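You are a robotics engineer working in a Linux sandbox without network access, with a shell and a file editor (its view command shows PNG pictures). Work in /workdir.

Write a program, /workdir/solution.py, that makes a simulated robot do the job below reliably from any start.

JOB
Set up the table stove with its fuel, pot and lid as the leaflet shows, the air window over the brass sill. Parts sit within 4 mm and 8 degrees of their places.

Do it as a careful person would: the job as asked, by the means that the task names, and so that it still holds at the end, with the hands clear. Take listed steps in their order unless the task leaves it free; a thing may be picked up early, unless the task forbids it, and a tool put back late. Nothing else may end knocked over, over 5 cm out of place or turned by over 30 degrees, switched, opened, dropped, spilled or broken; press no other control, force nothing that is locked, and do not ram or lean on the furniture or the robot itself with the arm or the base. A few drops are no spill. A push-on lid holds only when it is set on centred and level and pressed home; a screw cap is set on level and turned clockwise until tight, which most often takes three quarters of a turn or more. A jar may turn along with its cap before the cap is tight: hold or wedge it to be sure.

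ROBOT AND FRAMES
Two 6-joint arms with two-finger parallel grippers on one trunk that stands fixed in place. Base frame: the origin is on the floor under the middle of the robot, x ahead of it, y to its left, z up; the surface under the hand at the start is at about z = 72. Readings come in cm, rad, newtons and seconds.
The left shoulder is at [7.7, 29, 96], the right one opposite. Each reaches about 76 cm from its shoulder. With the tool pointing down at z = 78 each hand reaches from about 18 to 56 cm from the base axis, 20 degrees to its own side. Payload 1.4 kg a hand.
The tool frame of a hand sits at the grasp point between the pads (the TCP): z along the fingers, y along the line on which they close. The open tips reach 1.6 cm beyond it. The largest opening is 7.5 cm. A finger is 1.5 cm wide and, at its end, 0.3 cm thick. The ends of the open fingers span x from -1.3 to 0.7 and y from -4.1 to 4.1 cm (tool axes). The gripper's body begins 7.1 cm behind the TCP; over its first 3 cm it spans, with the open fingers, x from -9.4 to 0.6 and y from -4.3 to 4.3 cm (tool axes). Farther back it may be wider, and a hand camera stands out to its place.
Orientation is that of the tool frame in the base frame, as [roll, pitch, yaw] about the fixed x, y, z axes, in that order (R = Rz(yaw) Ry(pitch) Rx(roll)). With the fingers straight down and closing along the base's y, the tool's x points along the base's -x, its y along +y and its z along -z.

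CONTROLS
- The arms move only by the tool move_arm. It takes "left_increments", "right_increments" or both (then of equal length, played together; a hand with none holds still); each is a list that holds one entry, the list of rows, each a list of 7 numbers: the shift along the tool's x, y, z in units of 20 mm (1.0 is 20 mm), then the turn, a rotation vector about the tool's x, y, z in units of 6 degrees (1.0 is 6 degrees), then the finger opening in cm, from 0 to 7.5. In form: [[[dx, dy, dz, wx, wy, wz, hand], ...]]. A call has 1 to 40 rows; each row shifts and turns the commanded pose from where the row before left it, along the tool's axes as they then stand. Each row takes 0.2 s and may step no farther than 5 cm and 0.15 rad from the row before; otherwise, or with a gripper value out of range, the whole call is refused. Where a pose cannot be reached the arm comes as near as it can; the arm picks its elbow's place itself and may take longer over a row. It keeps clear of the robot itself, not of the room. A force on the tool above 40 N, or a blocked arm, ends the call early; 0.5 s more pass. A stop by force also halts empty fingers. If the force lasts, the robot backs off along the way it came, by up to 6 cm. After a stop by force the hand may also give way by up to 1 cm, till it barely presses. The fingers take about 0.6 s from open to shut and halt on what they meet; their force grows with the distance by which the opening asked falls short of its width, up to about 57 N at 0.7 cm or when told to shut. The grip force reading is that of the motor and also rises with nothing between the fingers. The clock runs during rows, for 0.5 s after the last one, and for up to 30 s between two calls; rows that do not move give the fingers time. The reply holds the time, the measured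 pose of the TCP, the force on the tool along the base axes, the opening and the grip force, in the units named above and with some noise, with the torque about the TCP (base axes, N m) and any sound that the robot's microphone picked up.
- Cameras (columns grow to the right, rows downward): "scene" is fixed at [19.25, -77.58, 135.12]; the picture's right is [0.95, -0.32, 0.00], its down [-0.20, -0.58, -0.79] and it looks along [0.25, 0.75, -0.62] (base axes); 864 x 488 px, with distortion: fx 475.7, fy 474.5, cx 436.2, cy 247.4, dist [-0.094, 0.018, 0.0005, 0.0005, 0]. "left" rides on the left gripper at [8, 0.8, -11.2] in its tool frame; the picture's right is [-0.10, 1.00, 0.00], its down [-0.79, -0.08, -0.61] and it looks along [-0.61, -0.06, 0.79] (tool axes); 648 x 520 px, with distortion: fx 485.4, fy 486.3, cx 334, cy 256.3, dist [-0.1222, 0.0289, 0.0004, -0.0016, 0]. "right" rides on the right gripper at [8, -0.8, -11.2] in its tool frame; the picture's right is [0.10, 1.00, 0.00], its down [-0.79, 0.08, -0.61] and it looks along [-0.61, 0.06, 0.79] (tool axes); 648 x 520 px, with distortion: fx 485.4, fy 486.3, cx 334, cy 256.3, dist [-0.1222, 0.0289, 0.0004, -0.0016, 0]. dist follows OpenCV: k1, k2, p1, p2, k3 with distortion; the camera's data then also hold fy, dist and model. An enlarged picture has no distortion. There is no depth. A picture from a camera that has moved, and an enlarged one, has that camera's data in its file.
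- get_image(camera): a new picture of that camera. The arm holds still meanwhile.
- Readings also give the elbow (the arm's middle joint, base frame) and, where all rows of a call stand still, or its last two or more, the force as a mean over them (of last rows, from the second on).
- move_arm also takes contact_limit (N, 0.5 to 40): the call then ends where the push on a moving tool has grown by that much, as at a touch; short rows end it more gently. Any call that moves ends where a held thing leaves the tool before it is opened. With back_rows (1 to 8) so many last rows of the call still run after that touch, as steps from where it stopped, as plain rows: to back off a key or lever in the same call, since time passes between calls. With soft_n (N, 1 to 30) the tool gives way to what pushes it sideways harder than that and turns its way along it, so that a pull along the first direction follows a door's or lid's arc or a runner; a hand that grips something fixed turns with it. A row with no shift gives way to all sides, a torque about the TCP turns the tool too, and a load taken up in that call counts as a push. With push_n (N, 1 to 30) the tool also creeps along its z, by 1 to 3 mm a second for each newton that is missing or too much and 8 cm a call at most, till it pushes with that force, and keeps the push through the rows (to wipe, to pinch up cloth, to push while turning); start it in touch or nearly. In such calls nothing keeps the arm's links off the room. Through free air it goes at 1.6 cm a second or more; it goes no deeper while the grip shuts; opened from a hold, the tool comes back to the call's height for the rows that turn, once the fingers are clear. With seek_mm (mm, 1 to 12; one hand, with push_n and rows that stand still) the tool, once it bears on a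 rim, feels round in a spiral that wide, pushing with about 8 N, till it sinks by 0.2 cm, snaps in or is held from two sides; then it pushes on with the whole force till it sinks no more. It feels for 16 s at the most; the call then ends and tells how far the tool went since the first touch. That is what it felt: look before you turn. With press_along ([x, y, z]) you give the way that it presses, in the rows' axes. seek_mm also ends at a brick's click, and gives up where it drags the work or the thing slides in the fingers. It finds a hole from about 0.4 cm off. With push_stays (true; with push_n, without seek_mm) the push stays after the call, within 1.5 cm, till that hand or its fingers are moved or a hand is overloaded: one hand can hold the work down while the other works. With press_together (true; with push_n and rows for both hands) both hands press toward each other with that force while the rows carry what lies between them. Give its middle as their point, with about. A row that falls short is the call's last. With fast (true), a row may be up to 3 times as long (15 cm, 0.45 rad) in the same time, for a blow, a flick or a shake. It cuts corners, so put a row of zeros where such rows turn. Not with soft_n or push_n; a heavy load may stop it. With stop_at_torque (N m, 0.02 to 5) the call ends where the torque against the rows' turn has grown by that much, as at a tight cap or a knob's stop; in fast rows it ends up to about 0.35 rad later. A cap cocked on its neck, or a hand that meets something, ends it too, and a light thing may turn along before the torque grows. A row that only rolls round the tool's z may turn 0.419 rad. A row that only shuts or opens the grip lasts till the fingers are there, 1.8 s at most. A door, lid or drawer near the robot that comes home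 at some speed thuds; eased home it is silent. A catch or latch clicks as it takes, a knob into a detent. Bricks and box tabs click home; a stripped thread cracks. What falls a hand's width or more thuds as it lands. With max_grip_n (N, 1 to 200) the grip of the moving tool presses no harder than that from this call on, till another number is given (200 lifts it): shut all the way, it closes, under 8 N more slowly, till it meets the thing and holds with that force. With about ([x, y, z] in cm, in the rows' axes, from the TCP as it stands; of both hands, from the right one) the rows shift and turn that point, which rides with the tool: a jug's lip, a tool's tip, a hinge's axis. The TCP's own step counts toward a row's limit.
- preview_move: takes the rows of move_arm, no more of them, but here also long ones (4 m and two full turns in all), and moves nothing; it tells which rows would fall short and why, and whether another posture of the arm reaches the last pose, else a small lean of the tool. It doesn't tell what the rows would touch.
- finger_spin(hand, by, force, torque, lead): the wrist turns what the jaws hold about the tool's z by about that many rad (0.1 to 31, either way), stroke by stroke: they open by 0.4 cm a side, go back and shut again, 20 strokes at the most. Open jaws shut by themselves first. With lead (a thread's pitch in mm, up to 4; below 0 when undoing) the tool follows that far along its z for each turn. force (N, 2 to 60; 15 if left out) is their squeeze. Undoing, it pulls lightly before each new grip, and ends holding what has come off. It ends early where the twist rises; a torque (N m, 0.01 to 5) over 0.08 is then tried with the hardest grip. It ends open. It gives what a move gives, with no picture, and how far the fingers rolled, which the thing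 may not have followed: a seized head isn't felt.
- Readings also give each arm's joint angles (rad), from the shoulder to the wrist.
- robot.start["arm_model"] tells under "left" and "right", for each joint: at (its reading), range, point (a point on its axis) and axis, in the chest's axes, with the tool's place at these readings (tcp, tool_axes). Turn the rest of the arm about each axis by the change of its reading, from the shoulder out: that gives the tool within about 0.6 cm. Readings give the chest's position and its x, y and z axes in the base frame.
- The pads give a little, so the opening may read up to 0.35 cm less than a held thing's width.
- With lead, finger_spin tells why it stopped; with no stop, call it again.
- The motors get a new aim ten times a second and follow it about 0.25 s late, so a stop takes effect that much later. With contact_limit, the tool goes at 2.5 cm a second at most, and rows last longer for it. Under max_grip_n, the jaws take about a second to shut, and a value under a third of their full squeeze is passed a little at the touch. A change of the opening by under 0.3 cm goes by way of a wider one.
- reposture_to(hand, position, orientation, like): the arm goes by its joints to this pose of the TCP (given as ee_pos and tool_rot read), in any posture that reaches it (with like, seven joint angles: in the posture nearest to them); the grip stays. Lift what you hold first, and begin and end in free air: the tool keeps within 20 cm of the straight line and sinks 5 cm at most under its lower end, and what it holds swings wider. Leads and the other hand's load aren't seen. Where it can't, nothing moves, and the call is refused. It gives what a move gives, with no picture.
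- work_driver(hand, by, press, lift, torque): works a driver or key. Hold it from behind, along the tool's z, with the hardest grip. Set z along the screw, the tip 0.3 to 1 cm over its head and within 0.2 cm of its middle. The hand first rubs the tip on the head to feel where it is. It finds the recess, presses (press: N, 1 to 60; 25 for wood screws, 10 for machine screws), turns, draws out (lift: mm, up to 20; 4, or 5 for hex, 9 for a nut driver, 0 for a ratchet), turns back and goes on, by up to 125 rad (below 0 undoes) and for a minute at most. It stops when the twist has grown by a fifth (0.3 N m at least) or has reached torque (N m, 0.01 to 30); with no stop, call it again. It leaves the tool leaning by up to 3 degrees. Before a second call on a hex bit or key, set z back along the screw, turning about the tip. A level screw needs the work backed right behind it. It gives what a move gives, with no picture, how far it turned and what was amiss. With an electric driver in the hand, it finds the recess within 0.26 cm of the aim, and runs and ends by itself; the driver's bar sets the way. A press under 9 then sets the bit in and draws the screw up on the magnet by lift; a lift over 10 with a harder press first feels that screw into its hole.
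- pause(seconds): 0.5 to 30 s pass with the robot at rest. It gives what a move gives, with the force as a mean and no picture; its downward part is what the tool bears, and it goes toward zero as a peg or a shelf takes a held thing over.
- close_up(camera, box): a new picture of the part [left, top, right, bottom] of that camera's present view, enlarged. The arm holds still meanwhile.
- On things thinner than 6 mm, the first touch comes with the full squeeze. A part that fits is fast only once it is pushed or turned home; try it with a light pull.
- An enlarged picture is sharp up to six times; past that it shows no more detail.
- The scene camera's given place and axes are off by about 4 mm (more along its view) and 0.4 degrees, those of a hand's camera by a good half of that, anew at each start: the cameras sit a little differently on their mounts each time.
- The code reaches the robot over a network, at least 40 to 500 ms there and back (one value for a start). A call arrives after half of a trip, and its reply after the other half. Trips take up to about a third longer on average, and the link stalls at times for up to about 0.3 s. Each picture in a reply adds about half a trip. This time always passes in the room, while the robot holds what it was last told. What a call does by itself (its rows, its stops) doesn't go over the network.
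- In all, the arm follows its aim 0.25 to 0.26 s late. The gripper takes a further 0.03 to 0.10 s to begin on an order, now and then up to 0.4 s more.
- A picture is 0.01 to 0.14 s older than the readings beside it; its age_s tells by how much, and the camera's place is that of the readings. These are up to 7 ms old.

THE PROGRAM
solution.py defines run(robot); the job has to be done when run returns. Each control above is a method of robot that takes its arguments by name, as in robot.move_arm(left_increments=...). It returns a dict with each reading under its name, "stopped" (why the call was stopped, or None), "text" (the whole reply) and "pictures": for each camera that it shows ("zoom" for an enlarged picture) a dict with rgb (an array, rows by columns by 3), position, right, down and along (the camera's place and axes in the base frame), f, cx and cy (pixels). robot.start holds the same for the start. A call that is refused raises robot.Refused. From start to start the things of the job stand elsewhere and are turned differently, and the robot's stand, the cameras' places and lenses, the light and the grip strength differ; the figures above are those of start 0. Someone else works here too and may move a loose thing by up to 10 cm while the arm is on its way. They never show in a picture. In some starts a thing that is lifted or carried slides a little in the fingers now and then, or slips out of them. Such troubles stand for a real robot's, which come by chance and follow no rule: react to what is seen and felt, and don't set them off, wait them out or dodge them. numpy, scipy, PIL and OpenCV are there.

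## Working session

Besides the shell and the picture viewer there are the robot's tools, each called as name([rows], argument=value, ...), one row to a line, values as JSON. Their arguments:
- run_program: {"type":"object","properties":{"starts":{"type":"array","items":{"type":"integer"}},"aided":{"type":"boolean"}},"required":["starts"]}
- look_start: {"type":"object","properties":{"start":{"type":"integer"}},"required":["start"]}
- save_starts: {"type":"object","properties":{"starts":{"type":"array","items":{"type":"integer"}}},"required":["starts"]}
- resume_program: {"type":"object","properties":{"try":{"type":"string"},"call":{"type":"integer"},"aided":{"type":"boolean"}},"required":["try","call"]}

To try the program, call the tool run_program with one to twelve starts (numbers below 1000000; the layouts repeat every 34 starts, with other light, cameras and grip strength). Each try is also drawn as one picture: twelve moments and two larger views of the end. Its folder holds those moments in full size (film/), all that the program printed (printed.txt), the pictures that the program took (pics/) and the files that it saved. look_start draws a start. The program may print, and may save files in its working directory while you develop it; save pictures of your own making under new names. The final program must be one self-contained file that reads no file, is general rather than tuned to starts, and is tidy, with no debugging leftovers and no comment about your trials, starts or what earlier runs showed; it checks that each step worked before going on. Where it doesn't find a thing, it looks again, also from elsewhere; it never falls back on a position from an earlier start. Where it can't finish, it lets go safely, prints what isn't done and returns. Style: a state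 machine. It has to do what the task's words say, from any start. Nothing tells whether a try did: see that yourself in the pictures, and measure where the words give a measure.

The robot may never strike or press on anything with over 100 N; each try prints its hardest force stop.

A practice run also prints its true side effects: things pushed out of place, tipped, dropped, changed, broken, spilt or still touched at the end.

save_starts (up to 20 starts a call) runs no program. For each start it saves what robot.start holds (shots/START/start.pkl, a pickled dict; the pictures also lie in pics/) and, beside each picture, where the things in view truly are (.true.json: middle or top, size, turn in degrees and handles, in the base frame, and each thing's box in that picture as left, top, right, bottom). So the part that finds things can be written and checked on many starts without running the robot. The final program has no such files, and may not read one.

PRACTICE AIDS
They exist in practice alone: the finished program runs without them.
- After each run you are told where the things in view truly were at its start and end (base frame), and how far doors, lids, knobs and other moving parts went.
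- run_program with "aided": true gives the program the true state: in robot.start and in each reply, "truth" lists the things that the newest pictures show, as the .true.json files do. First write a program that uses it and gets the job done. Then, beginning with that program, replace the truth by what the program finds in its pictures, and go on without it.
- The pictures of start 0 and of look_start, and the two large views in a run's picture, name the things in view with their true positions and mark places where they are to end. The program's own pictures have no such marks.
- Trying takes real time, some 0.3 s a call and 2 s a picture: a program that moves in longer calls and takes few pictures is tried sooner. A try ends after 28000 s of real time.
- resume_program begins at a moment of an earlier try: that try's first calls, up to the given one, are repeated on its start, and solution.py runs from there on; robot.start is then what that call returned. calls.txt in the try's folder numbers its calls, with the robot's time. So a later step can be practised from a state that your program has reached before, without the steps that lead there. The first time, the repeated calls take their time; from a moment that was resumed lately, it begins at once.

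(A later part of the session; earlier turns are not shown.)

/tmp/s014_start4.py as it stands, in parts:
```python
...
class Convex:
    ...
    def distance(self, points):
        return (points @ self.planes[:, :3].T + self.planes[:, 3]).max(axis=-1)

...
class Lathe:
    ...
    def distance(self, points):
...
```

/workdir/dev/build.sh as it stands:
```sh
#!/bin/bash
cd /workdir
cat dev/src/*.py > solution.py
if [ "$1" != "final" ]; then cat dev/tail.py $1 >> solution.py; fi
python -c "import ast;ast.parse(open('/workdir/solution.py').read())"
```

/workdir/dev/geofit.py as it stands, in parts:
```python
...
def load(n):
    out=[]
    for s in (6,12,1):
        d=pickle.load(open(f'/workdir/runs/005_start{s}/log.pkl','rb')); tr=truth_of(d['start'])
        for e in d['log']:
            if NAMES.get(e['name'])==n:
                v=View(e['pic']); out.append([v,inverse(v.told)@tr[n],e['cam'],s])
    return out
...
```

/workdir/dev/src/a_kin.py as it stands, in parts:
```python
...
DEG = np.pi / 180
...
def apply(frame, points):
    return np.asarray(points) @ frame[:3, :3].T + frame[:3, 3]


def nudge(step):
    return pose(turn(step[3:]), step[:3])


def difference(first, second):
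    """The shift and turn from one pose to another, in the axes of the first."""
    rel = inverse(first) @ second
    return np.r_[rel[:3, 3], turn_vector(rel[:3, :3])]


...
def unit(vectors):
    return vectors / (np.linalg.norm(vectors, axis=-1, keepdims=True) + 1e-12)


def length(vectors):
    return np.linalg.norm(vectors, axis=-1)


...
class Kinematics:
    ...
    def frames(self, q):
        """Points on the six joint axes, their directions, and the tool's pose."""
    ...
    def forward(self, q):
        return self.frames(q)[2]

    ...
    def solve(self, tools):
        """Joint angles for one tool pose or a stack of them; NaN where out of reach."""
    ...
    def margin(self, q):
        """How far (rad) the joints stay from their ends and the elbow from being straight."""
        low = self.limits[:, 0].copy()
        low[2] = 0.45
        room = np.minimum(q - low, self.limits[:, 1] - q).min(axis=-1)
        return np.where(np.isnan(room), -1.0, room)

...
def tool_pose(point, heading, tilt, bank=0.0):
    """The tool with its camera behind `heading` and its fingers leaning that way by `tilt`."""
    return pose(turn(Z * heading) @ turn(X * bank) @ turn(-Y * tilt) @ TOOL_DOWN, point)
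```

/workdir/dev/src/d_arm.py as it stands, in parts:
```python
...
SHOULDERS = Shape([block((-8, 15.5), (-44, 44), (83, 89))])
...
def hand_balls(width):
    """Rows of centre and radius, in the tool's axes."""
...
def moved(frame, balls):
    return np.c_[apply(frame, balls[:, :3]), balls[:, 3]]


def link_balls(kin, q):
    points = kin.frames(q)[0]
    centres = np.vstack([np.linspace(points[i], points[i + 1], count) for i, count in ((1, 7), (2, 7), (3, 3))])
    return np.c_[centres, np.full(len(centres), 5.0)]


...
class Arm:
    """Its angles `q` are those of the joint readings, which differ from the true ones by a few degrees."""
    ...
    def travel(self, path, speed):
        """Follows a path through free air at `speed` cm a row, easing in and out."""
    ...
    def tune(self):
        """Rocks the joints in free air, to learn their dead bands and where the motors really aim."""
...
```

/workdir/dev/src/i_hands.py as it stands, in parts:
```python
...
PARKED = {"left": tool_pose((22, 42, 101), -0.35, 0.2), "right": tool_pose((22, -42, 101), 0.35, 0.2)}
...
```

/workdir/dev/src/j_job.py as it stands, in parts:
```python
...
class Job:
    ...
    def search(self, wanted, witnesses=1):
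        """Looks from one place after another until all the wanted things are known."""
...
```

run_program(starts=[0,2,5,7,8,9], aided=true)

```text
start 0: the program ran to its end; ended at 685 s after 260 calls; force stops 0; side effects: none; picture: runs/015_start0/film.png
truly, at the start (base frame, cm): slate stove base middle [54.2, -3.2, 74.3], turned -78.0 degrees; round ash pan middle [33.0, 7.0, 72.9], turned -9.0 degrees; brass fire cup middle [43.1, 22.3, 73.5], turned -6.0 degrees; blue fuel tablet middle [44.1, 28.9, 73.2], turned -167.0 degrees; clay stove middle [57.2, 17.1, 76.1], turned -167.0 degrees; iron cross trivet middle [34.4, -11.0, 72.8], turned -52.0 degrees; black stew pot middle [55.4, -22.6, 74.9], turned -88.0 degrees; wooden pot lid middle [37.0, -33.4, 73.9], turned 121.0 degrees
truly, at the end (base frame, cm): slate stove base middle [54.2, -3.2, 74.3], turned -78.0 degrees; round ash pan middle [54.3, -3.3, 74.5], turned -13.0 degrees; blue fuel tablet middle [54.4, -3.3, 78.6], turned -170.0 degrees; clay stove middle [54.3, -3.2, 77.7], turned -78.0 degrees; iron cross trivet middle [54.3, -3.2, 81.8], turned 12.0 degrees; black stew pot middle [54.3, -3.1, 84.8], turned -88.0 degrees; wooden pot lid middle [54.5, -3.1, 88.8], turned 101.0 degrees
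The stove is set up.

start 2: the program ran to its end; ended at 356 s after 135 calls; force stops 0; side effects: none; picture: runs/015_start2/film.png
truly, at the start (base frame, cm): slate stove base middle [46.1, -10.1, 74.3], turned -93.0 degrees; round ash pan middle [27.5, -10.1, 72.9], turned -38.0 degrees; brass fire cup middle [21.9, 15.7, 73.5], turned 140.0 degrees; blue fuel tablet middle [34.2, 20.9, 73.2], turned 105.0 degrees; clay stove middle [45.8, 19.8, 76.1], turned 94.0 degrees; iron cross trivet middle [24.8, -25.3, 72.8], turned -86.0 degrees; black stew pot middle [46.9, -37.4, 74.9], turned -1.0 degrees; wooden pot lid middle [29.1, -42.6, 73.9], turned -6.0 degrees; leaflet middle [68.1, -3.4, 85.3], turned -89.0 degrees
truly, at the end (base frame, cm): slate stove base middle [46.1, -10.1, 74.3], turned -93.0 degrees; round ash pan middle [46.1, -10.1, 74.5], turned -41.0 degrees; brass fire cup middle [21.9, 15.7, 73.5], turned 140.0 degrees; blue fuel tablet middle [34.2, 20.9, 73.2], turned 105.0 degrees; clay stove middle [45.8, 19.8, 76.1], turned 94.0 degrees; iron cross trivet middle [24.8, -25.3, 72.8], turned -86.0 degrees; black stew pot middle [46.9, -37.4, 74.9], turned -1.0 degrees; wooden pot lid middle [29.1, -42.6, 73.9], turned -6.0 degrees
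Trouble in GRASP: row 6 (row 6: the arm would meet the robot's body; short by 0.4 cm and 0.0 rad)
Trouble in GRASP: row 6 (row 6: the arm would meet the robot's body; short by 1.1 cm and 0.0 rad)
Trouble in GRASP: row 6 (row 6: the arm would meet the robot's body; short by 0.3 cm and 0.0 rad)
Trouble in GRASP: row 5 (row 5: the arm would meet the robot's body; short by 3.2 cm and 0.035 rad)
Trouble in GRASP: row 4 (row 4: the arm would meet the robot's body; short by 0.7 cm and 0.0 rad)
Trouble in GRASP: row 14 (row 14: the arm would meet the robot's body; short by 0.3 cm and 0.0 rad)
Trouble in RECOVER: row 1 (row 1: the arm would meet the robot's body; short by 0.4 cm and 0.017 rad)
Trouble in RECOVER: row 1 (row 1: the arm would meet the robot's body; short by 0.4 cm and 0.017 rad)
Trouble in RECOVER: row 1 (row 1: the arm would meet the robot's body; short by 0.4 cm and 0.017 rad)
Trouble in RECOVER: row 1 (row 1: the arm would meet the robot's body; short by 0.4 cm and 0.017 rad)
Trouble in RECOVER: row 1 (row 1: the arm would meet the robot's body; short by 0.4 cm and 0.017 rad)
Trouble in RECOVER: row 1 (row 1: the arm would meet the robot's body; short by 0.4 cm and 0.017 rad)
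Not done: cup, tablet, stove, trivet, pot, lid

start 5: the program ran to its end; ended at 504 s after 230 calls; force stops 0; side effects: none; picture: runs/015_start5/film.png
truly, at the start (base frame, cm): slate stove base middle [47.8, 2.5, 74.3], turned -96.0 degrees; round ash pan middle [27.9, 20.0, 72.9], turned 175.0 degrees; brass fire cup middle [31.6, 30.8, 73.5], turned 45.0 degrees; blue fuel tablet middle [27.3, 42.9, 73.2], turned -117.0 degrees; clay stove middle [43.2, 20.5, 76.1], turned -85.0 degrees; iron cross trivet middle [29.9, -0.5, 72.8], turned -54.0 degrees; black stew pot middle [52.3, -19.0, 74.9], turned -94.0 degrees; wooden pot lid middle [31.3, -21.7, 73.9], turned -111.0 degrees; leaflet middle [73.0, 6.9, 85.3], turned -93.0 degrees
truly, at the end (base frame, cm): slate stove base middle [47.8, 2.5, 74.3], turned -96.0 degrees; round ash pan middle [47.8, 2.4, 74.5], turned 156.0 degrees; blue fuel tablet middle [47.9, 2.5, 78.6], turned -122.0 degrees; clay stove middle [47.8, 2.4, 77.7], turned -96.0 degrees; iron cross trivet middle [47.7, 2.5, 81.8], turned -6.0 degrees; black stew pot middle [47.7, 2.6, 84.8], turned -95.0 degrees; wooden pot lid middle [47.7, 2.6, 88.8], turned -95.0 degrees
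The stove is set up.

start 7: the program ran to its end; ended at 811 s after 291 calls; force stops 0; side effects: none; picture: runs/015_start7/film.png
truly, at the start (base frame, cm): slate stove base middle [56.4, -5.5, 74.3], turned -88.0 degrees; round ash pan middle [38.1, 11.2, 72.9], turned -127.0 degrees; brass fire cup middle [64.0, 28.0, 73.5], turned -15.0 degrees; blue fuel tablet middle [32.3, 22.8, 73.2], turned -67.0 degrees; clay stove middle [55.5, 13.4, 76.1], turned -14.0 degrees; iron cross trivet middle [35.0, -16.6, 72.8], turned 175.0 degrees; black stew pot middle [54.6, -26.1, 74.9], turned -102.0 degrees; wooden pot lid middle [34.5, -34.1, 73.9], turned 97.0 degrees
truly, at the end (base frame, cm): slate stove base middle [56.4, -5.5, 74.3], turned -88.0 degrees; round ash pan middle [56.4, -5.4, 74.5], turned -126.0 degrees; brass fire cup middle [56.4, -5.4, 76.9], turned -28.0 degrees; blue fuel tablet middle [56.4, -5.4, 78.6], turned -97.0 degrees; clay stove middle [56.5, -5.5, 77.7], turned -88.0 degrees; iron cross trivet middle [56.5, -5.5, 81.8], turned -178.0 degrees; black stew pot middle [56.4, -5.4, 84.8], turned -97.0 degrees; wooden pot lid middle [56.4, -5.4, 88.8], turned -88.0 degrees
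The stove is set up.

start 8: the program ran to its end; ended at 699 s after 299 calls; force stops 0; side effects: none; picture: runs/015_start8/film.png
truly, at the start (base frame, cm): slate stove base middle [54.6, -3.0, 74.3], turned -87.0 degrees; round ash pan middle [39.4, 22.8, 72.9], turned 11.0 degrees; brass fire cup middle [29.4, 30.1, 73.5], turned -93.0 degrees; blue fuel tablet middle [47.8, 33.1, 73.2], turned 41.0 degrees; clay stove middle [56.5, 20.4, 76.1], turned 104.0 degrees; iron cross trivet middle [34.4, -4.7, 72.8], turned -50.0 degrees; black stew pot middle [57.6, -31.4, 74.9], turned -81.0 degrees; wooden pot lid middle [36.8, -28.2, 73.9], turned -109.0 degrees
truly, at the end (base frame, cm): slate stove base middle [54.6, -3.0, 74.3], turned -87.0 degrees; round ash pan middle [54.7, -3.0, 74.5], turned 43.0 degrees; brass fire cup middle [54.7, -3.0, 76.9], turned -61.0 degrees; blue fuel tablet middle [54.8, -2.9, 78.6], turned 44.0 degrees; clay stove middle [54.7, -3.0, 77.7], turned -87.0 degrees; iron cross trivet middle [54.6, -3.0, 81.8], turned -86.0 degrees; black stew pot middle [54.7, -3.0, 84.8], turned -77.0 degrees; wooden pot lid middle [54.7, -3.0, 88.8], turned -87.0 degrees
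Trouble in REACH: row 17 (row 17: the arm would meet the robot's body; short by 0.9 cm and 0.0 rad)
The stove is set up.

start 9: the program ran to its end; ended at 608 s after 257 calls; force stops 0; side effects: none; picture: runs/015_start9/film.png
truly, at the start (base frame, cm): slate stove base middle [50.4, -9.0, 74.3], turned -3.0 degrees; round ash pan middle [35.3, 8.0, 72.9], turned -110.0 degrees; brass fire cup middle [24.2, 2.2, 73.5], turned 58.0 degrees; blue fuel tablet middle [29.2, 23.7, 73.2], turned 130.0 degrees; clay stove middle [49.7, 14.3, 76.1], turned 170.0 degrees; iron cross trivet middle [30.6, -12.6, 72.8], turned -17.0 degrees; black stew pot middle [53.1, -28.5, 74.9], turned -85.0 degrees; wooden pot lid middle [35.0, -33.4, 73.9], turned -108.0 degrees
truly, at the end (base frame, cm): slate stove base middle [50.4, -9.0, 74.3], turned -3.0 degrees; round ash pan middle [50.4, -9.0, 74.5], turned -113.0 degrees; brass fire cup middle [50.4, -8.9, 76.9], turned 24.0 degrees; blue fuel tablet middle [50.4, -8.8, 78.6], turned 113.0 degrees; clay stove middle [50.3, -9.0, 77.7], turned -3.0 degrees; iron cross trivet middle [50.3, -9.0, 81.8], turned -93.0 degrees; black stew pot middle [50.2, -8.9, 84.8], turned -86.0 degrees; wooden pot lid middle [50.1, -8.9, 88.8], turned 178.0 degrees
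The stove is set up.
```

```bash
cd /workdir; export OMP_NUM_THREADS=1 OPENBLAS_NUM_THREADS=1; grep -n "PLAN\|plan \|!!\|STOP\|REACH\|GRASP" runs/015_start2/log.txt | cut -c1-200 | sed -n 1,60p; grep -n -B3 -A8 "!!" runs/015_start8/log.txt | cut -c1-200; for s in 0 5 7 8 9; do tail -1 runs/015_start$s/log.txt | cut -c1-100; grep -c "ALIGN" runs/015_start$s/log.txt; done
```

```text
34:PLAN ['pan'] call 55 t=156 real=267
35:  plan right cost 0.27 final True tilt 15 goal [ 46.85 -10.41  73.57]
36:REACH ['pan'] call 55 t=156 real=267
38:GRASP ['pan'] call 59 t=170 real=286
66:PLAN ['cup'] call 84 t=220 real=404
67:  plan right cost 1.47 final True tilt 40 goal [ 46.84 -10.45  75.33]
68:REACH ['cup'] call 84 t=220 real=404
70:GRASP ['cup'] call 88 t=235 real=424
71:  !! Interrupted row 6 (row 6: the arm would meet the robot's body; short by 0.4 cm and 0.0 rad)
74:PLAN ['cup'] call 91 t=243 real=434
75:  plan right cost 2.41 final True tilt 45 goal [ 46.82 -10.47  75.33]
76:REACH ['cup'] call 91 t=243 real=434
78:GRASP ['cup'] call 94 t=249 real=444
79:  !! Interrupted row 6 (row 6: the arm would meet the robot's body; short by 1.1 cm and 0.0 rad)
82:PLAN ['cup'] call 97 t=257 real=452
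83:  plan right cost 2.35 final True tilt 30 goal [ 46.81 -10.48  75.33]
84:REACH ['cup'] call 97 t=257 real=453
86:GRASP ['cup'] call 100 t=264 real=464
87:  !! Interrupted row 6 (row 6: the arm would meet the robot's body; short by 0.3 cm and 0.0 rad)
90:PLAN ['cup'] call 103 t=271 real=473
91:  plan right cost 2.60 final True tilt 20 goal [ 46.82 -10.49  75.33]
92:REACH ['cup'] call 103 t=271 real=473
94:GRASP ['cup'] call 106 t=279 real=485
95:  !! Interrupted row 5 (row 5: the arm would meet the robot's body; short by 3.2 cm and 0.035 rad)
98:PLAN ['cup'] call 109 t=286 real=493
99:  plan left cost 1.90 final False tilt 10 goal [32.5  7.5 72. ]
100:REACH ['cup'] call 109 t=286 real=498
102:GRASP ['cup'] call 113 t=306 real=523
103:  !! Interrupted row 4 (row 4: the arm would meet the robot's body; short by 0.7 cm and 0.0 rad)
106:PLAN ['cup'] call 116 t=314 real=532
107:  plan left cost 3.16 final True tilt 45 goal [ 46.8  -10.47  75.33]
108:REACH ['cup'] call 116 t=314 real=538
110:GRASP ['cup'] call 119 t=327 real=554
112:  !! Interrupted row 14 (row 14: the arm would meet the robot's body; short by 0.3 cm and 0.0 rad)
114:  !! Interrupted row 1 (row 1: the arm would meet the robot's body; short by 0.4 cm and 0.017 rad)
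116:  !! Interrupted row 1 (row 1: the arm would meet the robot's body; short by 0.4 cm and 0.017 rad)
118:  !! Interrupted row 1 (row 1: the arm would meet the robot's body; short by 0.4 cm and 0.017 rad)
120:  !! Interrupted row 1 (row 1: the arm would meet the robot's body; short by 0.4 cm and 0.017 rad)
122:  !! Interrupted row 1 (row 1: the arm would meet the robot's body; short by 0.4 cm and 0.017 rad)
124:  !! Interrupted row 1 (row 1: the arm would meet the robot's body; short by 0.4 cm and 0.017 rad)
53-PLAN ['cup'] call 46 t=108 real=247
54-  plan right cost 1.37 final True tilt 45 goal [54.18 -3.27 75.39]
55-REACH ['cup'] call 46 t=108 real=247
56:  !! Interrupted row 17 (row 17: the arm would meet the robot's body; short by 0.9 cm and 0.0 rad)
57-RECOVER ['cup'] call 49 t=122 real=263
58-FIND ['cup'] call 51 t=127 real=270
59-PLAN ['cup'] call 51 t=127 real=270
60-  plan left cost 1.28 final True tilt 35 goal [54.18 -3.27 75.39]
61-REACH ['cup'] call 51 t=127 real=270
62-   look 55 left f485 ba0.56/0.4 st0.52/0.5 po0.60/0.8 li0.52/1.0 tr0.46/1.0 cu0.53/1.0 ta0.50/0.3  
63-GRASP ['cup'] call 55 t=140 real=289
64-   look 57 left f485 ba0.60/0.3 po0.52/0.7 li0.49/1.0 tr0.45/1.0 cu0.59/1.0  
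RETIRE [] call 258 t=671 real=1460
8
RETIRE [] call 228 t=492 real=1141
7
RETIRE [] call 289 t=796 real=1528
8
RETIRE [] call 297 t=686 real=1512
9
RETIRE [] call 255 t=596 real=1345
8
```

View /workdir/runs/015_start2/film.png

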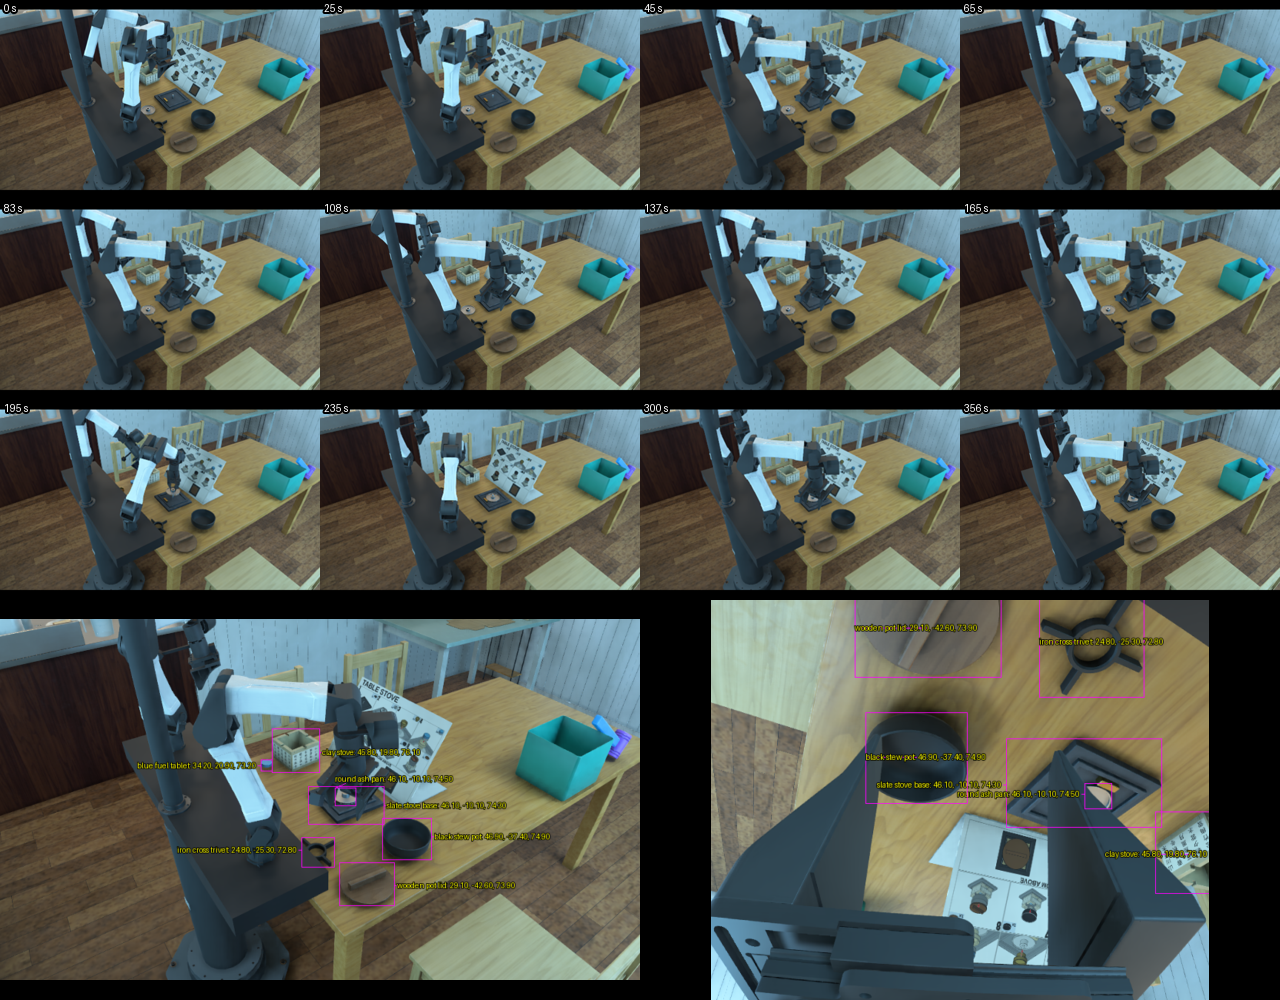

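```bash
cd /workdir; export OMP_NUM_THREADS=1 OPENBLAS_NUM_THREADS=1; sed -n 1,34p runs/015_start2/log.txt | cut -c1-220; cat > dev/tail_guard.py <<'E'

def run(robot):
    arms={s:Arm(robot,s) for s in ('left','right')}
    for s,a in arms.items():
        a.tune(); a.travel([a.kin.solve(PARKED[s])],3.5)
    rng=np.random.default_rng(1); out=[]
    for side,count in (('left',420),('right',120)):
        a=arms[side]; sg=1 if side=='left' else -1
        a.travel([a.kin.solve(tool_pose((36,sg*18,97),-sg*.3,.2))],3.5); a.tune()
        n=0
        while n<count:
            heading,tilt=rng.uniform(-np.pi,np.pi),rng.uniform(-10,65)*DEG
            y=sg*rng.uniform(-32,50)
            if rng.random()<.6:
                z=rng.uniform(73.5,90) if rng.random()<.5 else rng.uniform(73.5,78); pts=np.linspace([40,y,z],[12,y,z],34)
            else:
                x=rng.uniform(15,33); pts=np.linspace([x,y,100],[x,y,73],34)
            tools=np.array([tool_pose(p,heading,tilt) for p in pts]); Q=a.kin.solve(tools); ok=a.kin.margin(Q)>.05
            if not ok[:8].all(): continue
            k=np.minimum.accumulate(ok).sum()
            near=[min((SHOULDERS.distance(b[:,:3])-b[:,3]).min() for b in [np.vstack([moved(a.kin.forward(q),hand_balls(5)),link_balls(a.kin,q)[7:]])]) for q in Q[:k]]
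            if min(near)>4 or near[0]<3: continue
            path=np.vstack([np.linspace(a.command,Q[0],7)[1:-1],Q[:k]]); aim=a.kin.forward(a.command); rows=[]; op=float(rng.choice([2.5,5,7]))
            for q in path:
                st=difference(aim,a.kin.forward(q)); aim=aim@nudge(st); rows.append([*(st[:3]/2),*(st[3:]/(6*DEG)),op])
            try: r=robot.preview_move(**{side+'_increments':[rows]}); txt=r.get('text')
            except robot.Refused as e: txt='REFUSED '+str(e)
            out.append((side,path,op,txt)); n+=1
        a.travel([a.kin.solve(PARKED[side])],3.5)
    pickle.dump((out,{k:v for k,v in robot.start.items() if k!='pictures'}),open('guard.pkl','wb'))
E
dev/build.sh dev/tail_guard.py
```

```text
SURVEY ['pan'] call 0 t=0 real=0
   look 0 left f485 st0.67/0.8 ba0.62/0.6 missing ['cup', 'leaflet', 'lid', 'pan', 'pot', 'tablet', 'trivet'] 
   look 0 right f485 ba0.58/1.0 st0.65/0.3 po0.51/0.6 missing ['cup', 'leaflet', 'lid', 'pan', 'tablet', 'trivet'] 
   look 0 scene f615 ba0.48/1.0 st0.47/0.4 po0.59/1.0 le0.65/0.9 li0.51/1.0 pa0.50/0.7 missing ['cup', 'tablet', 'trivet'] 
   look 9 scene f615 ba0.56/0.2 st0.48/0.6 po0.60/1.0 li0.51/1.0 pa0.53/0.7 le0.66/0.7 tr0.47/0.5 missing ['cup', 'tablet'] 
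   look 10 left f485 ba0.58/0.5 st0.59/0.6 ta0.65/1.0 cu0.57/1.0  
   look 11 right f485 ba0.62/0.5 po0.57/0.9 li0.54/0.5 tr0.66/1.0 pa0.53/0.8  
   look 13 left f485 ba0.61/0.5 st0.59/0.3 tr0.58/0.9 pa0.53/1.0 cu0.57/1.0 ta0.52/1.0  
   look 15 left f485 st0.63/0.8 ta0.53/1.0  
   look 16 scene f615 ba0.56/0.2 st0.50/0.6 po0.59/1.0 li0.51/1.0 tr0.46/0.5 pa0.52/0.7 ta0.65/0.6 le0.66/0.7  
   look 18 left f485 ba0.62/0.3 li0.61/0.9 tr0.58/1.0 pa0.53/1.0 cu0.55/1.0 ta0.64/0.6  
   look 20 left f485 ba0.62/0.4 st0.57/0.3 tr0.59/1.0 pa0.53/1.0 cu0.57/1.0 ta0.51/1.0  
   look 22 left f485 ba0.65/0.3 st0.69/0.5 pa0.49/0.5 cu0.50/1.0 ta0.59/1.0  
   look 24 left f485 ba0.61/0.3 po0.67/0.2 li0.55/1.0 tr0.58/1.0 pa0.54/1.0 cu0.54/1.0 ta0.64/0.5  
   look 26 left f485 ba0.61/0.4 st0.56/0.3 tr0.59/1.0 pa0.53/1.0 cu0.55/1.0 ta0.50/1.0  
   look 27 scene f615 ba0.56/0.2 st0.49/0.6 po0.60/1.0 li0.50/1.0 tr0.46/0.5 pa0.51/0.7 ta0.64/0.6 le0.66/0.7  
   look 29 left f485 ba0.66/0.3 st0.67/0.5 pa0.53/0.6 cu0.49/1.0 ta0.60/1.0  
   look 31 left f485 ba0.59/0.4 po0.67/0.2 li0.54/1.0 tr0.58/1.0 pa0.54/1.0 cu0.53/1.0 ta0.66/0.5  
   look 33 left f485 ba0.62/0.4 st0.58/0.3 tr0.59/0.9 pa0.51/1.0 cu0.56/1.0 ta0.52/1.0  
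   look 35 left f485 ba0.65/0.3 st0.67/0.5 pa0.52/0.5 cu0.50/1.0 ta0.60/1.0  
   look 37 left f485 ba0.61/0.4 po0.68/0.2 li0.54/1.0 tr0.57/1.0 pa0.52/1.0 cu0.52/1.0 ta0.68/0.5  
   look 38 scene f615 ba0.56/0.2 st0.49/0.6 po0.60/1.0 li0.50/1.0 tr0.46/0.5 pa0.52/0.7 ta0.66/0.6 le0.66/0.7  
   look 40 left f485 ba0.62/0.4 st0.56/0.3 tr0.60/1.0 pa0.51/1.0 cu0.57/1.0 ta0.53/1.0  
   look 42 left f485 ba0.65/0.3 st0.68/0.5 pa0.51/0.5 cu0.51/1.0 ta0.58/1.0  
   look 44 left f485 ba0.61/0.4 po0.66/0.2 li0.54/1.0 tr0.58/1.0 pa0.52/1.0 cu0.52/1.0 ta0.66/0.5  
   look 46 left f485 ba0.61/0.4 st0.58/0.3 tr0.59/1.0 pa0.53/1.0 cu0.55/1.0 ta0.53/1.0  
   look 48 left f485 ba0.59/0.4 st0.68/0.6 pa0.41/0.2 cu0.50/1.0 ta0.59/1.0  
   look 49 scene f615 ba0.56/0.2 st0.48/0.6 po0.60/1.0 li0.50/1.0 tr0.48/0.5 pa0.51/0.7 ta0.62/0.6 le0.66/0.7  
   look 51 left f485 ba0.60/0.3 li0.55/1.0 tr0.59/1.0 pa0.53/1.0 cu0.52/1.0 ta0.69/0.5  
   look 53 left f485 ba0.62/0.4 st0.58/0.3 tr0.58/0.9 pa0.53/1.0 cu0.56/1.0 ta0.51/1.0  
   look 55 left f485 ba0.60/0.4 st0.67/0.6 pa0.40/0.2 cu0.49/1.0 ta0.57/1.0  
  base [ 46.8 -10.4 -93. ] pan [ 28.2 -10.3  -0. ] cup [22.6 15.5  0. ] tablet [35.  20.7 -0. ] stove [46.6 19.6 94. ] trivet [ 25.4 -25.7   4.3] pot [ 47.7 -37.8   0.3] lid [ 29.8 -43.   -6.2] leaflet [59.6 -3.9  1.4] {
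FIND ['pan'] call 55 t=156 real=267
PLAN ['pan'] call 55 t=156 real=267
```

run_program(starts=[2], aided=true)

```text
start 2: the program ran to its end; ended at 182 s after 558 calls; force stops 0; side effects: none; picture: runs/016_start2/film.png
truly, at the start (base frame, cm): slate stove base middle [46.1, -10.1, 74.3], turned -93.0 degrees; round ash pan middle [27.5, -10.1, 72.9], turned -38.0 degrees; brass fire cup middle [21.9, 15.7, 73.5], turned 140.0 degrees; blue fuel tablet middle [34.2, 20.9, 73.2], turned 105.0 degrees; clay stove middle [45.8, 19.8, 76.1], turned 94.0 degrees; iron cross trivet middle [24.8, -25.3, 72.8], turned -86.0 degrees; black stew pot middle [46.9, -37.4, 74.9], turned -1.0 degrees; wooden pot lid middle [29.1, -42.6, 73.9], turned -6.0 degrees; leaflet middle [68.1, -3.4, 85.3], turned -89.0 degrees
truly, at the end (base frame, cm): slate stove base middle [46.1, -10.1, 74.3], turned -93.0 degrees; round ash pan middle [27.5, -10.1, 72.9], turned -38.0 degrees; blue fuel tablet middle [34.2, 20.9, 73.2], turned 105.0 degrees; clay stove middle [45.8, 19.8, 76.1], turned 94.0 degrees; iron cross trivet middle [24.8, -25.3, 72.8], turned -86.0 degrees; black stew pot middle [46.9, -37.4, 74.9], turned -1.0 degrees; wooden pot lid middle [29.1, -42.6, 73.9], turned -6.0 degrees
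```

```bash
cd /workdir; export OMP_NUM_THREADS=1 OPENBLAS_NUM_THREADS=1; python3 - <<'E'
import pickle,re,collections
out,start=pickle.load(open('runs/016_start2/guard.pkl','rb'))
for i in (0,1,2,5,9): print(len(out[i][1]),out[i][3][:700],'\n--')
c=collections.Counter(re.sub(r'[\d.]+','#',o[3])[:110] for o in out)
for k,v in c.most_common(12): print(v,repr(k))
E
```

```text
39 left hand would fall short: row 18, 19, 20, 21, 22, 23, 24, 25, 26, 27, 28, 29, 30, 31, 32, 33, 34, 35, 36, 37, 38, 39 (row 18: the arm would meet the robot's body; short by 0.6 cm and 0.0 rad; no clear posture reaches the last pose from here) 
--
39 left hand would fall short: row 25, 26, 27, 28, 29, 30, 31, 32, 33, 34, 35, 36, 37, 38, 39 (row 25: the arm would meet the robot's body; short by 0.3 cm and 0.0 rad; no clear posture reaches the last pose from here) 
--
39 left hand would fall short: row 31, 32, 33, 34, 35, 36, 37, 38, 39 (row 31: the arm would meet the robot's body; short by 0.7 cm and 0.0 rad; no clear posture reaches the last pose from here) 
--
39 left hand would fall short: row 33, 34, 35, 36, 37, 38, 39 (row 33: the arm would meet the robot's body; short by 1.0 cm and 0.0 rad; no clear posture reaches the last pose from here; it does with the tool turned by [-0.384, 0.349, 0.0] rad about the base axes) 
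--
27 left hand would fall short: row 26, 27 (row 26: the arm would meet the robot's body; short by 0.4 cm and 0.0 rad; no clear posture reaches the last pose from here; it does with the tool turned by [-0.052, 0.175, -0.192] rad about the base axes) 
--
70 'every row is in reach'
27 "left hand would fall short: row #, #, #, #, #, #, #, # (row #: the arm would meet the robot's body; short by #"
26 "left hand would fall short: row #, #, #, #, #, #, #, #, #, #, #, #, # (row #: the arm would meet the robot's b"
24 'left hand would fall short: row #, #, #, #, #, #, #, #, #, #, #, #, #, #, # (row #: the arm would meet the rob'
24 "left hand would fall short: row #, #, #, #, #, #, #, #, # (row #: the arm would meet the robot's body; short b"
24 "left hand would fall short: row #, #, #, #, #, #, #, #, #, #, #, # (row #: the arm would meet the robot's body"
22 'left hand would fall short: row #, #, #, #, #, #, #, #, #, #, #, #, #, #, #, #, #, # (row #: the arm would mee'
21 "left hand would fall short: row #, #, #, #, #, #, # (row #: the arm would meet the robot's body; short by # cm"
21 "left hand would fall short: row #, #, #, #, #, #, #, #, #, #, # (row #: the arm would meet the robot's body; s"
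20 "left hand would fall short: row #, #, #, #, #, #, #, #, #, #, #, #, #, # (row #: the arm would meet the robot'"
18 "left hand would fall short: row #, #, #, #, #, #, #, #, #, # (row #: the arm would meet the robot's body; shor"
17 "left hand would fall short: row #, #, #, #, #, # (row #: the arm would meet the robot's body; short by # cm an"
```

```bash
cd /workdir; export OMP_NUM_THREADS=1 OPENBLAS_NUM_THREADS=1; cat dev/src/*.py > /tmp/sol_clean.py; cat > dev/t_guard.py <<'E'
import sys; sys.path.insert(0,'/tmp')
from sol_clean import *
import pickle,re
import matplotlib; matplotlib.use('Agg'); import matplotlib.pyplot as plt
out,start=pickle.load(open('/workdir/runs/016_start2/guard.pkl','rb'))
K={s:Kinematics(start['arm_model'][s],start['chest position']) for s in('left','right')}
D=[]
for side,path,op,txt in out:
    m=re.search(r'\(row (\d+): (.*?); short by ([\d.]+) cm',txt)
    if not m: D.append((side,path[-1],op,False,path)); continue
    r,why,sh=int(m[1]),m[2],float(m[3])
    if 'body' not in why or r<=7: print(why,r); continue
    k=K[side]; step=length(k.forward(path[r-1])[:3,3]-k.forward(path[r-2])[:3,3])
    D.append((side,path[r-1]+(path[r-2]-path[r-1])*sh/step,op,True,path))
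pickle.dump((D,K),open('/tmp/guardD.pkl','wb'))
rows=[]
for side,q,op,hit,path in D:
    k=K[side]; b=np.vstack([moved(k.forward(q),hand_balls(op)),link_balls(k,q)[4:]]); g=SHOULDERS.distance(b[:,:3])-b[:,3]; i=g.argmin()
    rows.append((hit,i,g[i],*b[i,:3],op))
R=np.array(rows); print(len(hand_balls(5)))
for i in np.unique(R[:,1]):
    s=R[(R[:,1]==i)&(R[:,0]==1)]; f=R[(R[:,1]==i)&(R[:,0]==0)]
    print(int(i),(hand_balls(5)[int(i)].round(1) if i<len(hand_balls(5)) else 'link'),len(s),np.percentile(s[:,2],[0,25,50,75,100]).round(1) if len(s) else '', 'free min',f[:,2].min().round(1) if len(f) else '')
E
python3 dev/t_guard.py 2>&1 | tail -50
```

```text
Traceback (most recent call last):
  File "/workdir/dev/t_guard.py", line 4, in <module>
    import matplotlib; matplotlib.use('Agg'); import matplotlib.pyplot as plt
    ^^^^^^^^^^^^^^^^^
ModuleNotFoundError: No module named 'matplotlib'
```

```bash
cd /workdir; export OMP_NUM_THREADS=1 OPENBLAS_NUM_THREADS=1; sed -i '/matplotlib/d' dev/t_guard.py; python3 dev/t_guard.py 2>&1 | tail -50
```

```text
the arm would meet the other arm 10
the arm would meet the robot's body 6
74
0 [-0.8 -2.6  1.4  0.1] 1 [0.1 0.1 0.1 0.1 0.1] free min 
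1 [-0.8  2.6  1.4  0.1] 2 [-1.5 -1.2 -1.  -0.7 -0.4] free min 
4 [-0.1 -2.6  1.4  0.1] 1 [-2.3 -2.3 -2.3 -2.3 -2.3] free min 
6 [ 0.3 -2.6  1.4  0.1] 10 [-2.8  1.2  2.4  4.8  8. ] free min -2.5
7 [0.3 2.6 1.4 0.1] 8 [-2.2 -0.4  2.2  3.4  6.9] free min 1.3
8 [-1.3 -2.7  0.6  0.2] 1 [-0.6 -0.6 -0.6 -0.6 -0.6] free min 
14 [ 0.3 -2.7  0.6  0.2] 3 [-2.2 -1.9 -1.7 -1.3 -1. ] free min 
15 [0.3 2.7 0.6 0.2] 4 [-2.1 -1.1 -0.6  1.2  5.8] free min 
16 [-2.  -2.7 -0.4  0.2] 1 [2.5 2.5 2.5 2.5 2.5] free min 
17 [-2.   2.7 -0.4  0.2] 2 [-1.  -0.8 -0.6 -0.4 -0.2] free min 
22 [ 0.4 -2.7 -0.4  0.2] 6 [-1.5 -1.2 -0.1  2.5  3.5] free min 
23 [ 0.4  2.7 -0.4  0.2] 2 [-0.4  1.3  3.   4.8  6.5] free min 
24 [-2.7 -2.8 -1.5  0.3] 1 [1. 1. 1. 1. 1.] free min 
25 [-2.7  2.8 -1.5  0.3] 1 [1.1 1.1 1.1 1.1 1.1] free min 
30 [ 0.4 -2.8 -1.5  0.3] 3 [0.3 0.5 0.7 1.1 1.5] free min 
31 [ 0.4  2.8 -1.5  0.3] 5 [-0.3 -0.2 -0.1  0.1  1. ] free min 
32 [-3.2 -3.1 -2.8  0.6] 1 [1.3 1.3 1.3 1.3 1.3] free min 
33 [-3.2  3.1 -2.8  0.6] 2 [0.8 0.9 1.  1.1 1.3] free min 
38 [ 0.1 -3.1 -2.8  0.6] 2 [0.6 0.8 0.9 1.1 1.3] free min 
39 [ 0.1  3.1 -2.8  0.6] 4 [-1.7 -1.1 -0.7 -0.   1.6] free min 
41 [-3.9  3.4 -4.2  0.9] 1 [2. 2. 2. 2. 2.] free min 
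44 [-1.4 -3.4 -4.2  0.9] 1 [0.8 0.8 0.8 0.8 0.8] free min 
46 [-0.2 -3.4 -4.2  0.9] 2 [0.9 1.  1.1 1.2 1.4] free min 
47 [-0.2  3.4 -4.2  0.9] 4 [0.7 0.7 0.8 1.1 1.4] free min 
48 [-5.  -3.7 -5.8  1.2] 5 [0.4 0.5 0.9 1.1 2.1] free min 
49 [-5.   3.7 -5.8  1.2] 1 [1. 1. 1. 1. 1.] free min 
52 [-2.  -3.7 -5.8  1.2] 1 [-0.2 -0.2 -0.2 -0.2 -0.2] free min 
54 [-0.5 -3.7 -5.8  1.2] 9 [-0.9  0.5  0.7  0.9  1.3] free min 
55 [-0.5  3.7 -5.8  1.2] 2 [0.3 0.5 0.7 0.9 1.1] free min 1.1
56 [-8.  -4.  -8.3  2. ] 64 [-1.5  1.1  1.4  1.6  2.3] free min 2.9
59 [-8.   4.  -8.3  2. ] 14 [0.9 1.2 1.4 1.9 2.1] free min 2.1
60 [-4.4 -4.  -8.3  2. ] 0  free min 1.5
63 [-4.4  4.  -8.3  2. ] 2 [0.9 1.  1.1 1.1 1.2] free min 
64 [-0.8 -4.  -8.3  2. ] 29 [-0.2  0.7  0.9  1.   1.7] free min 3.0
65 [-0.8 -1.3 -8.3  2. ] 1 [0.7 0.7 0.7 0.7 0.7] free min 
67 [-0.8  4.  -8.3  2. ] 22 [-1.7  0.9  1.2  1.2  1.5] free min 1.3
71 [  3.    0.  -12.5   1.3] 2 [-1.4 -1.3 -1.3 -1.3 -1.2] free min 
73 [  8.5   0.  -11.9   2.7] 199 [-4.7 -2.4 -0.8  0.1  8.9] free min -3.2
83 link 10 [-3.1 -2.1 -1.7 -0.6  0.6] free min -1.4
85 link 14 [-3.  -2.4 -1.   1.3  2.2] free min -1.8
86 link 25 [-3.1 -1.7  0.1  0.7  2. ] free min 0.3
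```

```bash
cd /workdir; export OMP_NUM_THREADS=1 OPENBLAS_NUM_THREADS=1; cat > dev/t_guard2.py <<'E'
import sys; sys.path.insert(0,'/tmp')
from sol_clean import *
import pickle
np.set_printoptions(precision=1,suppress=True,linewidth=200)
D,K=pickle.load(open('/tmp/guardD.pkl','rb'))
rows=[]
for side,q,op,hit,path in D:
    k=K[side]; b=np.vstack([moved(k.forward(q),hand_balls(op)),link_balls(k,q)[4:]]); g=SHOULDERS.distance(b[:,:3])-b[:,3]; i=g.argmin()
    T=k.forward(q); mv=unit(k.forward(path[-1])[:3,3]-k.forward(path[-2])[:3,3])
    if hit and g[i]>2.4: print(side,i,'%.1f'%g[i],'tcp',T[:3,3],'cam',apply(T,[8.5,0,-11.9]),'wrist',k.frames(q)[0][4],'q',q.round(2)*10,'x' if abs(mv[0])>.5 else 'z')
    if hit and i==73: rows.append([*b[i,:3],g[i],abs(mv[0]),*T[:3,0],*T[:3,2]])
R=np.array(rows); R=R[np.argsort(R[:,2])]
print(R[::4])
E
python3 dev/t_guard2.py
```

```text
left 7 2.9 tcp [19.3 28.6 92.6] cam [10.9 18.  98.1] wrist [ 16.1  24.6 109. ] q [ 4.9 -6.8 25.  12.2 21.2 13.7] z
left 6 5.3 tcp [15.3 29.5 95.9] cam [  4.1  32.2 104.9] wrist [ 14.9  29.6 113.1] q [ 0.5 -8.3 23.9 13.1 15.2 -1.8] z
left 7 2.7 tcp [18.5 34.6 92.4] cam [14.  21.6 97.2] wrist [ 16.5  29.  108.5] q [ 1.  -7.4 25.4 11.8 21.6 12.8] z
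left 6 2.8 tcp [15.8 21.7 93.3] cam [  9.8  29.2 104.3] wrist [ 17.5  19.6 110.3] q [ 7.4 -4.9 23.6 11.7 15.5 -1.6] z
left 6 8.0 tcp [16.7 28.6 98.3] cam [  3.5  28.7 104.7] wrist [ 12.5  28.6 115. ] q [ 2.1 -9.7 23.5 12.7 16.7  1.7] z
left 16 2.5 tcp [20.2 10.9 86.9] cam [28.4 22.2 91.4] wrist [ 24.   16.1 102.9] q [  6.6  -0.6  23.7   8.1   9.3 -15.3] x
left 73 8.9 tcp [18.2 44.1 99. ] cam [ 12.8  30.6 100.6] wrist [ 14.6  35.4 113.3] q [-5.5 -9.2 24.6  8.8 20.3  4.6] z
left 73 7.1 tcp [25.6 24.5 95.8] cam [12.9 31.1 98.8] wrist [ 18.5  28.2 111. ] q [ 1.4 -8.2 25.3  7.2 13.5 -2.5] z
left 15 5.8 tcp [21.7 27.7 92.6] cam [ 9.2 23.1 98.8] wrist [ 17.5  26.2 109.2] q [ 3.2 -7.5 25.3  9.4 18.8  6.1] z
left 7 6.9 tcp [16.4 32.3 97.4] cam [  5.   27.7 105.3] wrist [ 14.5  31.5 114.5] q [-1.8 -8.6 23.4 12.8 16.5  1.9] z
left 22 3.1 tcp [19.6 30.8 89.2] cam [ 11.2  33.3 100.9] wrist [ 23.4  29.7 106. ] q [ 0.2 -3.4 24.5 10.  15.6 -2.7] z
left 23 6.5 tcp [21.8 36.9 92.8] cam [ 8.4 35.6 98.6] wrist [ 16.9  36.4 109.3] q [-5.3 -7.6 25.4  8.5 13.5 -3.8] z
right 22 3.5 tcp [ 21.7 -36.   89.7] cam [ 13.5 -29.8 100.1] wrist [ 23.1 -37.  106.9] q [-3.9 -3.5 24.3  9.1 16.1  2.5] x
right 6 6.4 tcp [ 15.3 -31.6  97. ] cam [  4.6 -27.1 106. ] wrist [ 14.8 -31.4 114.2] q [-1.6 -8.2 23.4 13.4 16.4  2.3] z
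right 73 6.1 tcp [ 27.3 -35.5  97.3] cam [ 12.7 -34.2  97.8] wrist [ 16.8 -34.6 110.9] q [-4.  -9.2 25.9  5.8 13.2 -2. ] z
right 6 3.1 tcp [ 17.4 -27.9  93.6] cam [  7.2 -20.1 100.6] wrist [ 14.8 -25.9 110.5] q [ 4.4 -8.  24.8 12.4 19.7 10.5] z
right 7 4.9 tcp [ 16.6 -26.9  95.5] cam [  6.6 -31.9 105. ] wrist [ 16.8 -26.8 112.7] q [ 2.9 -7.2 23.7 12.5 15.3 -1.7] z
right 73 8.2 tcp [ 17.5 -15.1  99. ] cam [  4.9 -22.5  99.9] wrist [  8.8 -20.2 112.9] q [12.9 -9.2 24.7  8.7 21.4  5.5] z
[[ 17.4 -18.2  78.3   2.4   1.   -0.7  -0.4  -0.6   0.5   0.3  -0.8]
 [ 17.5  -8.1  79.    1.8   1.   -0.7   0.2  -0.7   0.6  -0.2  -0.7]
 [ 17.6  42.   79.6   1.4   1.   -0.8   0.2  -0.6   0.6  -0.1  -0.8]
 [ 17.8 -13.8  80.5   0.8   1.   -0.6  -0.1  -0.8   0.8   0.2  -0.6]
 [ 18.8   0.2  81.2   1.    1.   -0.5   0.7  -0.5   0.3  -0.4  -0.9]
 [ 18.5   9.8  81.6   0.6   1.   -0.8  -0.4  -0.4   0.3   0.2  -0.9]
 [ 17.9 -20.3  82.   -0.1   1.   -0.8  -0.   -0.6   0.6   0.   -0.8]
 [ 19.    5.4  82.2   0.9   1.   -0.3   0.9  -0.4   0.1  -0.3  -0.9]
 [ 18.8  19.3  82.6   0.6   1.   -0.5  -0.8  -0.3   0.2   0.3  -0.9]
 [ 17.6   2.1  82.8  -0.6   1.   -0.7  -0.5  -0.4   0.3   0.2  -0.9]
 [ 17.7   5.9  83.4  -0.5   1.   -0.7   0.5  -0.5   0.4  -0.3  -0.9]
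 [ 17.9  11.7  83.6  -0.3   1.   -0.4   0.8  -0.5   0.2  -0.4  -0.9]
 [ 17.9   7.9  83.7  -0.3   0.   -0.3   0.6  -0.8   0.3  -0.7  -0.7]
 [ 18.4  11.3  84.2   0.2   1.   -0.5  -0.3  -0.8   0.7   0.5  -0.6]
 [ 17.8   2.1  84.5  -0.4   1.   -0.5   0.1  -0.9   0.9  -0.1  -0.5]
 [ 18.8  -9.2  84.9   0.6   1.   -0.6  -0.7  -0.4   0.3   0.3  -0.9]
 [ 17.   20.4  85.3  -1.2   1.   -0.2   0.5  -0.8   0.3  -0.8  -0.5]
 [ 17.1  -8.6  85.6  -1.1   1.   -0.6  -0.8  -0.    0.    0.   -1. ]
 [ 17.8  35.5  85.8  -0.4   1.   -1.    0.   -0.1   0.1  -0.   -1. ]
 [ 17.4   8.9  86.   -0.8   1.   -1.   -0.2   0.   -0.   -0.   -1. ]
 [ 17.9  -2.7  86.2  -0.3   1.   -0.8  -0.4  -0.3   0.3   0.1  -0.9]
 [ 17.3   1.4  86.4  -0.9   1.   -0.5  -0.3  -0.8   0.7   0.4  -0.6]
 [ 17.4  35.8  86.8  -0.8   0.   -0.5   0.   -0.9   0.9  -0.   -0.5]
 [ 16.8  22.6  87.   -1.4   1.   -1.   -0.    0.1  -0.1  -0.   -1. ]
 [ 17.2  18.3  87.   -1.    0.   -0.5  -0.4  -0.8   0.6   0.5  -0.6]
 [ 15.7 -36.3  87.   -2.5   0.   -0.8  -0.3  -0.5   0.5   0.2  -0.9]
 [ 16.5  33.7  87.1  -1.7   0.   -0.5   0.4  -0.8   0.6  -0.5  -0.6]
 [ 15.3  36.5  87.1  -2.9   0.   -0.3  -0.9   0.1  -0.   -0.1  -1. ]
 [ 16.  -41.7  87.1  -2.2   0.   -0.5   0.9   0.1  -0.    0.1  -1. ]
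 [ 16.3  10.   87.2  -1.9   1.   -0.1   0.4  -0.9   0.1  -0.9  -0.5]
 [ 15.9 -17.2  87.2  -2.3   0.   -0.   -0.5  -0.8   0.1   0.8  -0.5]
 [ 15.2  21.9  87.3  -3.    0.   -0.5  -0.6  -0.6   0.4   0.5  -0.8]
 [ 16.3  38.   87.3  -1.9   0.   -0.9  -0.4  -0.    0.    0.   -1. ]
 [  9.   -0.8  87.3  -4.4   0.   -0.4  -0.2  -0.9   0.8   0.4  -0.4]
 [ 16.2  13.1  87.4  -2.    0.   -0.9  -0.5  -0.1   0.1   0.   -1. ]
 [ 12.7  29.7  87.4  -4.3   1.   -0.9  -0.4   0.2  -0.1  -0.1  -1. ]
 [ 14.6   4.   87.5  -3.6   0.   -0.8  -0.5  -0.4   0.3   0.2  -0.9]
 [ 10.1  15.1  88.   -3.7   1.   -1.    0.2   0.1  -0.1   0.   -1. ]
 [ 11.5  35.1  88.2  -3.5   1.   -0.9  -0.4  -0.1   0.1   0.1  -1. ]
 [ 11.7  36.5  88.7  -3.    1.   -0.3  -1.   -0.1   0.    0.1  -1. ]
 [ 13.1  -2.7  89.   -2.7   1.   -0.8  -0.5   0.   -0.   -0.   -1. ]
 [ 12.1  35.8  89.3  -2.4   1.   -0.8  -0.6  -0.    0.    0.   -1. ]
 [  5.4  -6.6  89.6  -2.1   1.   -0.8   0.2  -0.5   0.5  -0.1  -0.8]
 [  8.4  20.   89.9  -1.8   1.   -0.9   0.1  -0.3   0.3  -0.   -0.9]
 [ 11.8   3.9  90.2  -1.5   1.   -0.9  -0.5  -0.1   0.1   0.   -1. ]
 [ 18.   23.9  90.5   0.2   1.   -0.3  -0.9  -0.4   0.1   0.4  -0.9]
 [  7.    2.7  90.9  -0.8   0.   -0.9  -0.3  -0.4   0.4   0.1  -0.9]
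 [ 13.6  14.7  91.   -0.7   1.   -0.6  -0.7  -0.3   0.2   0.2  -0.9]
 [  8.5  39.1  92.1   0.4   0.   -0.8   0.5  -0.4   0.4  -0.2  -0.9]
 [ 12.9  31.1  98.8   7.1   0.   -0.7   0.3  -0.7   0.6  -0.3  -0.7]]
```

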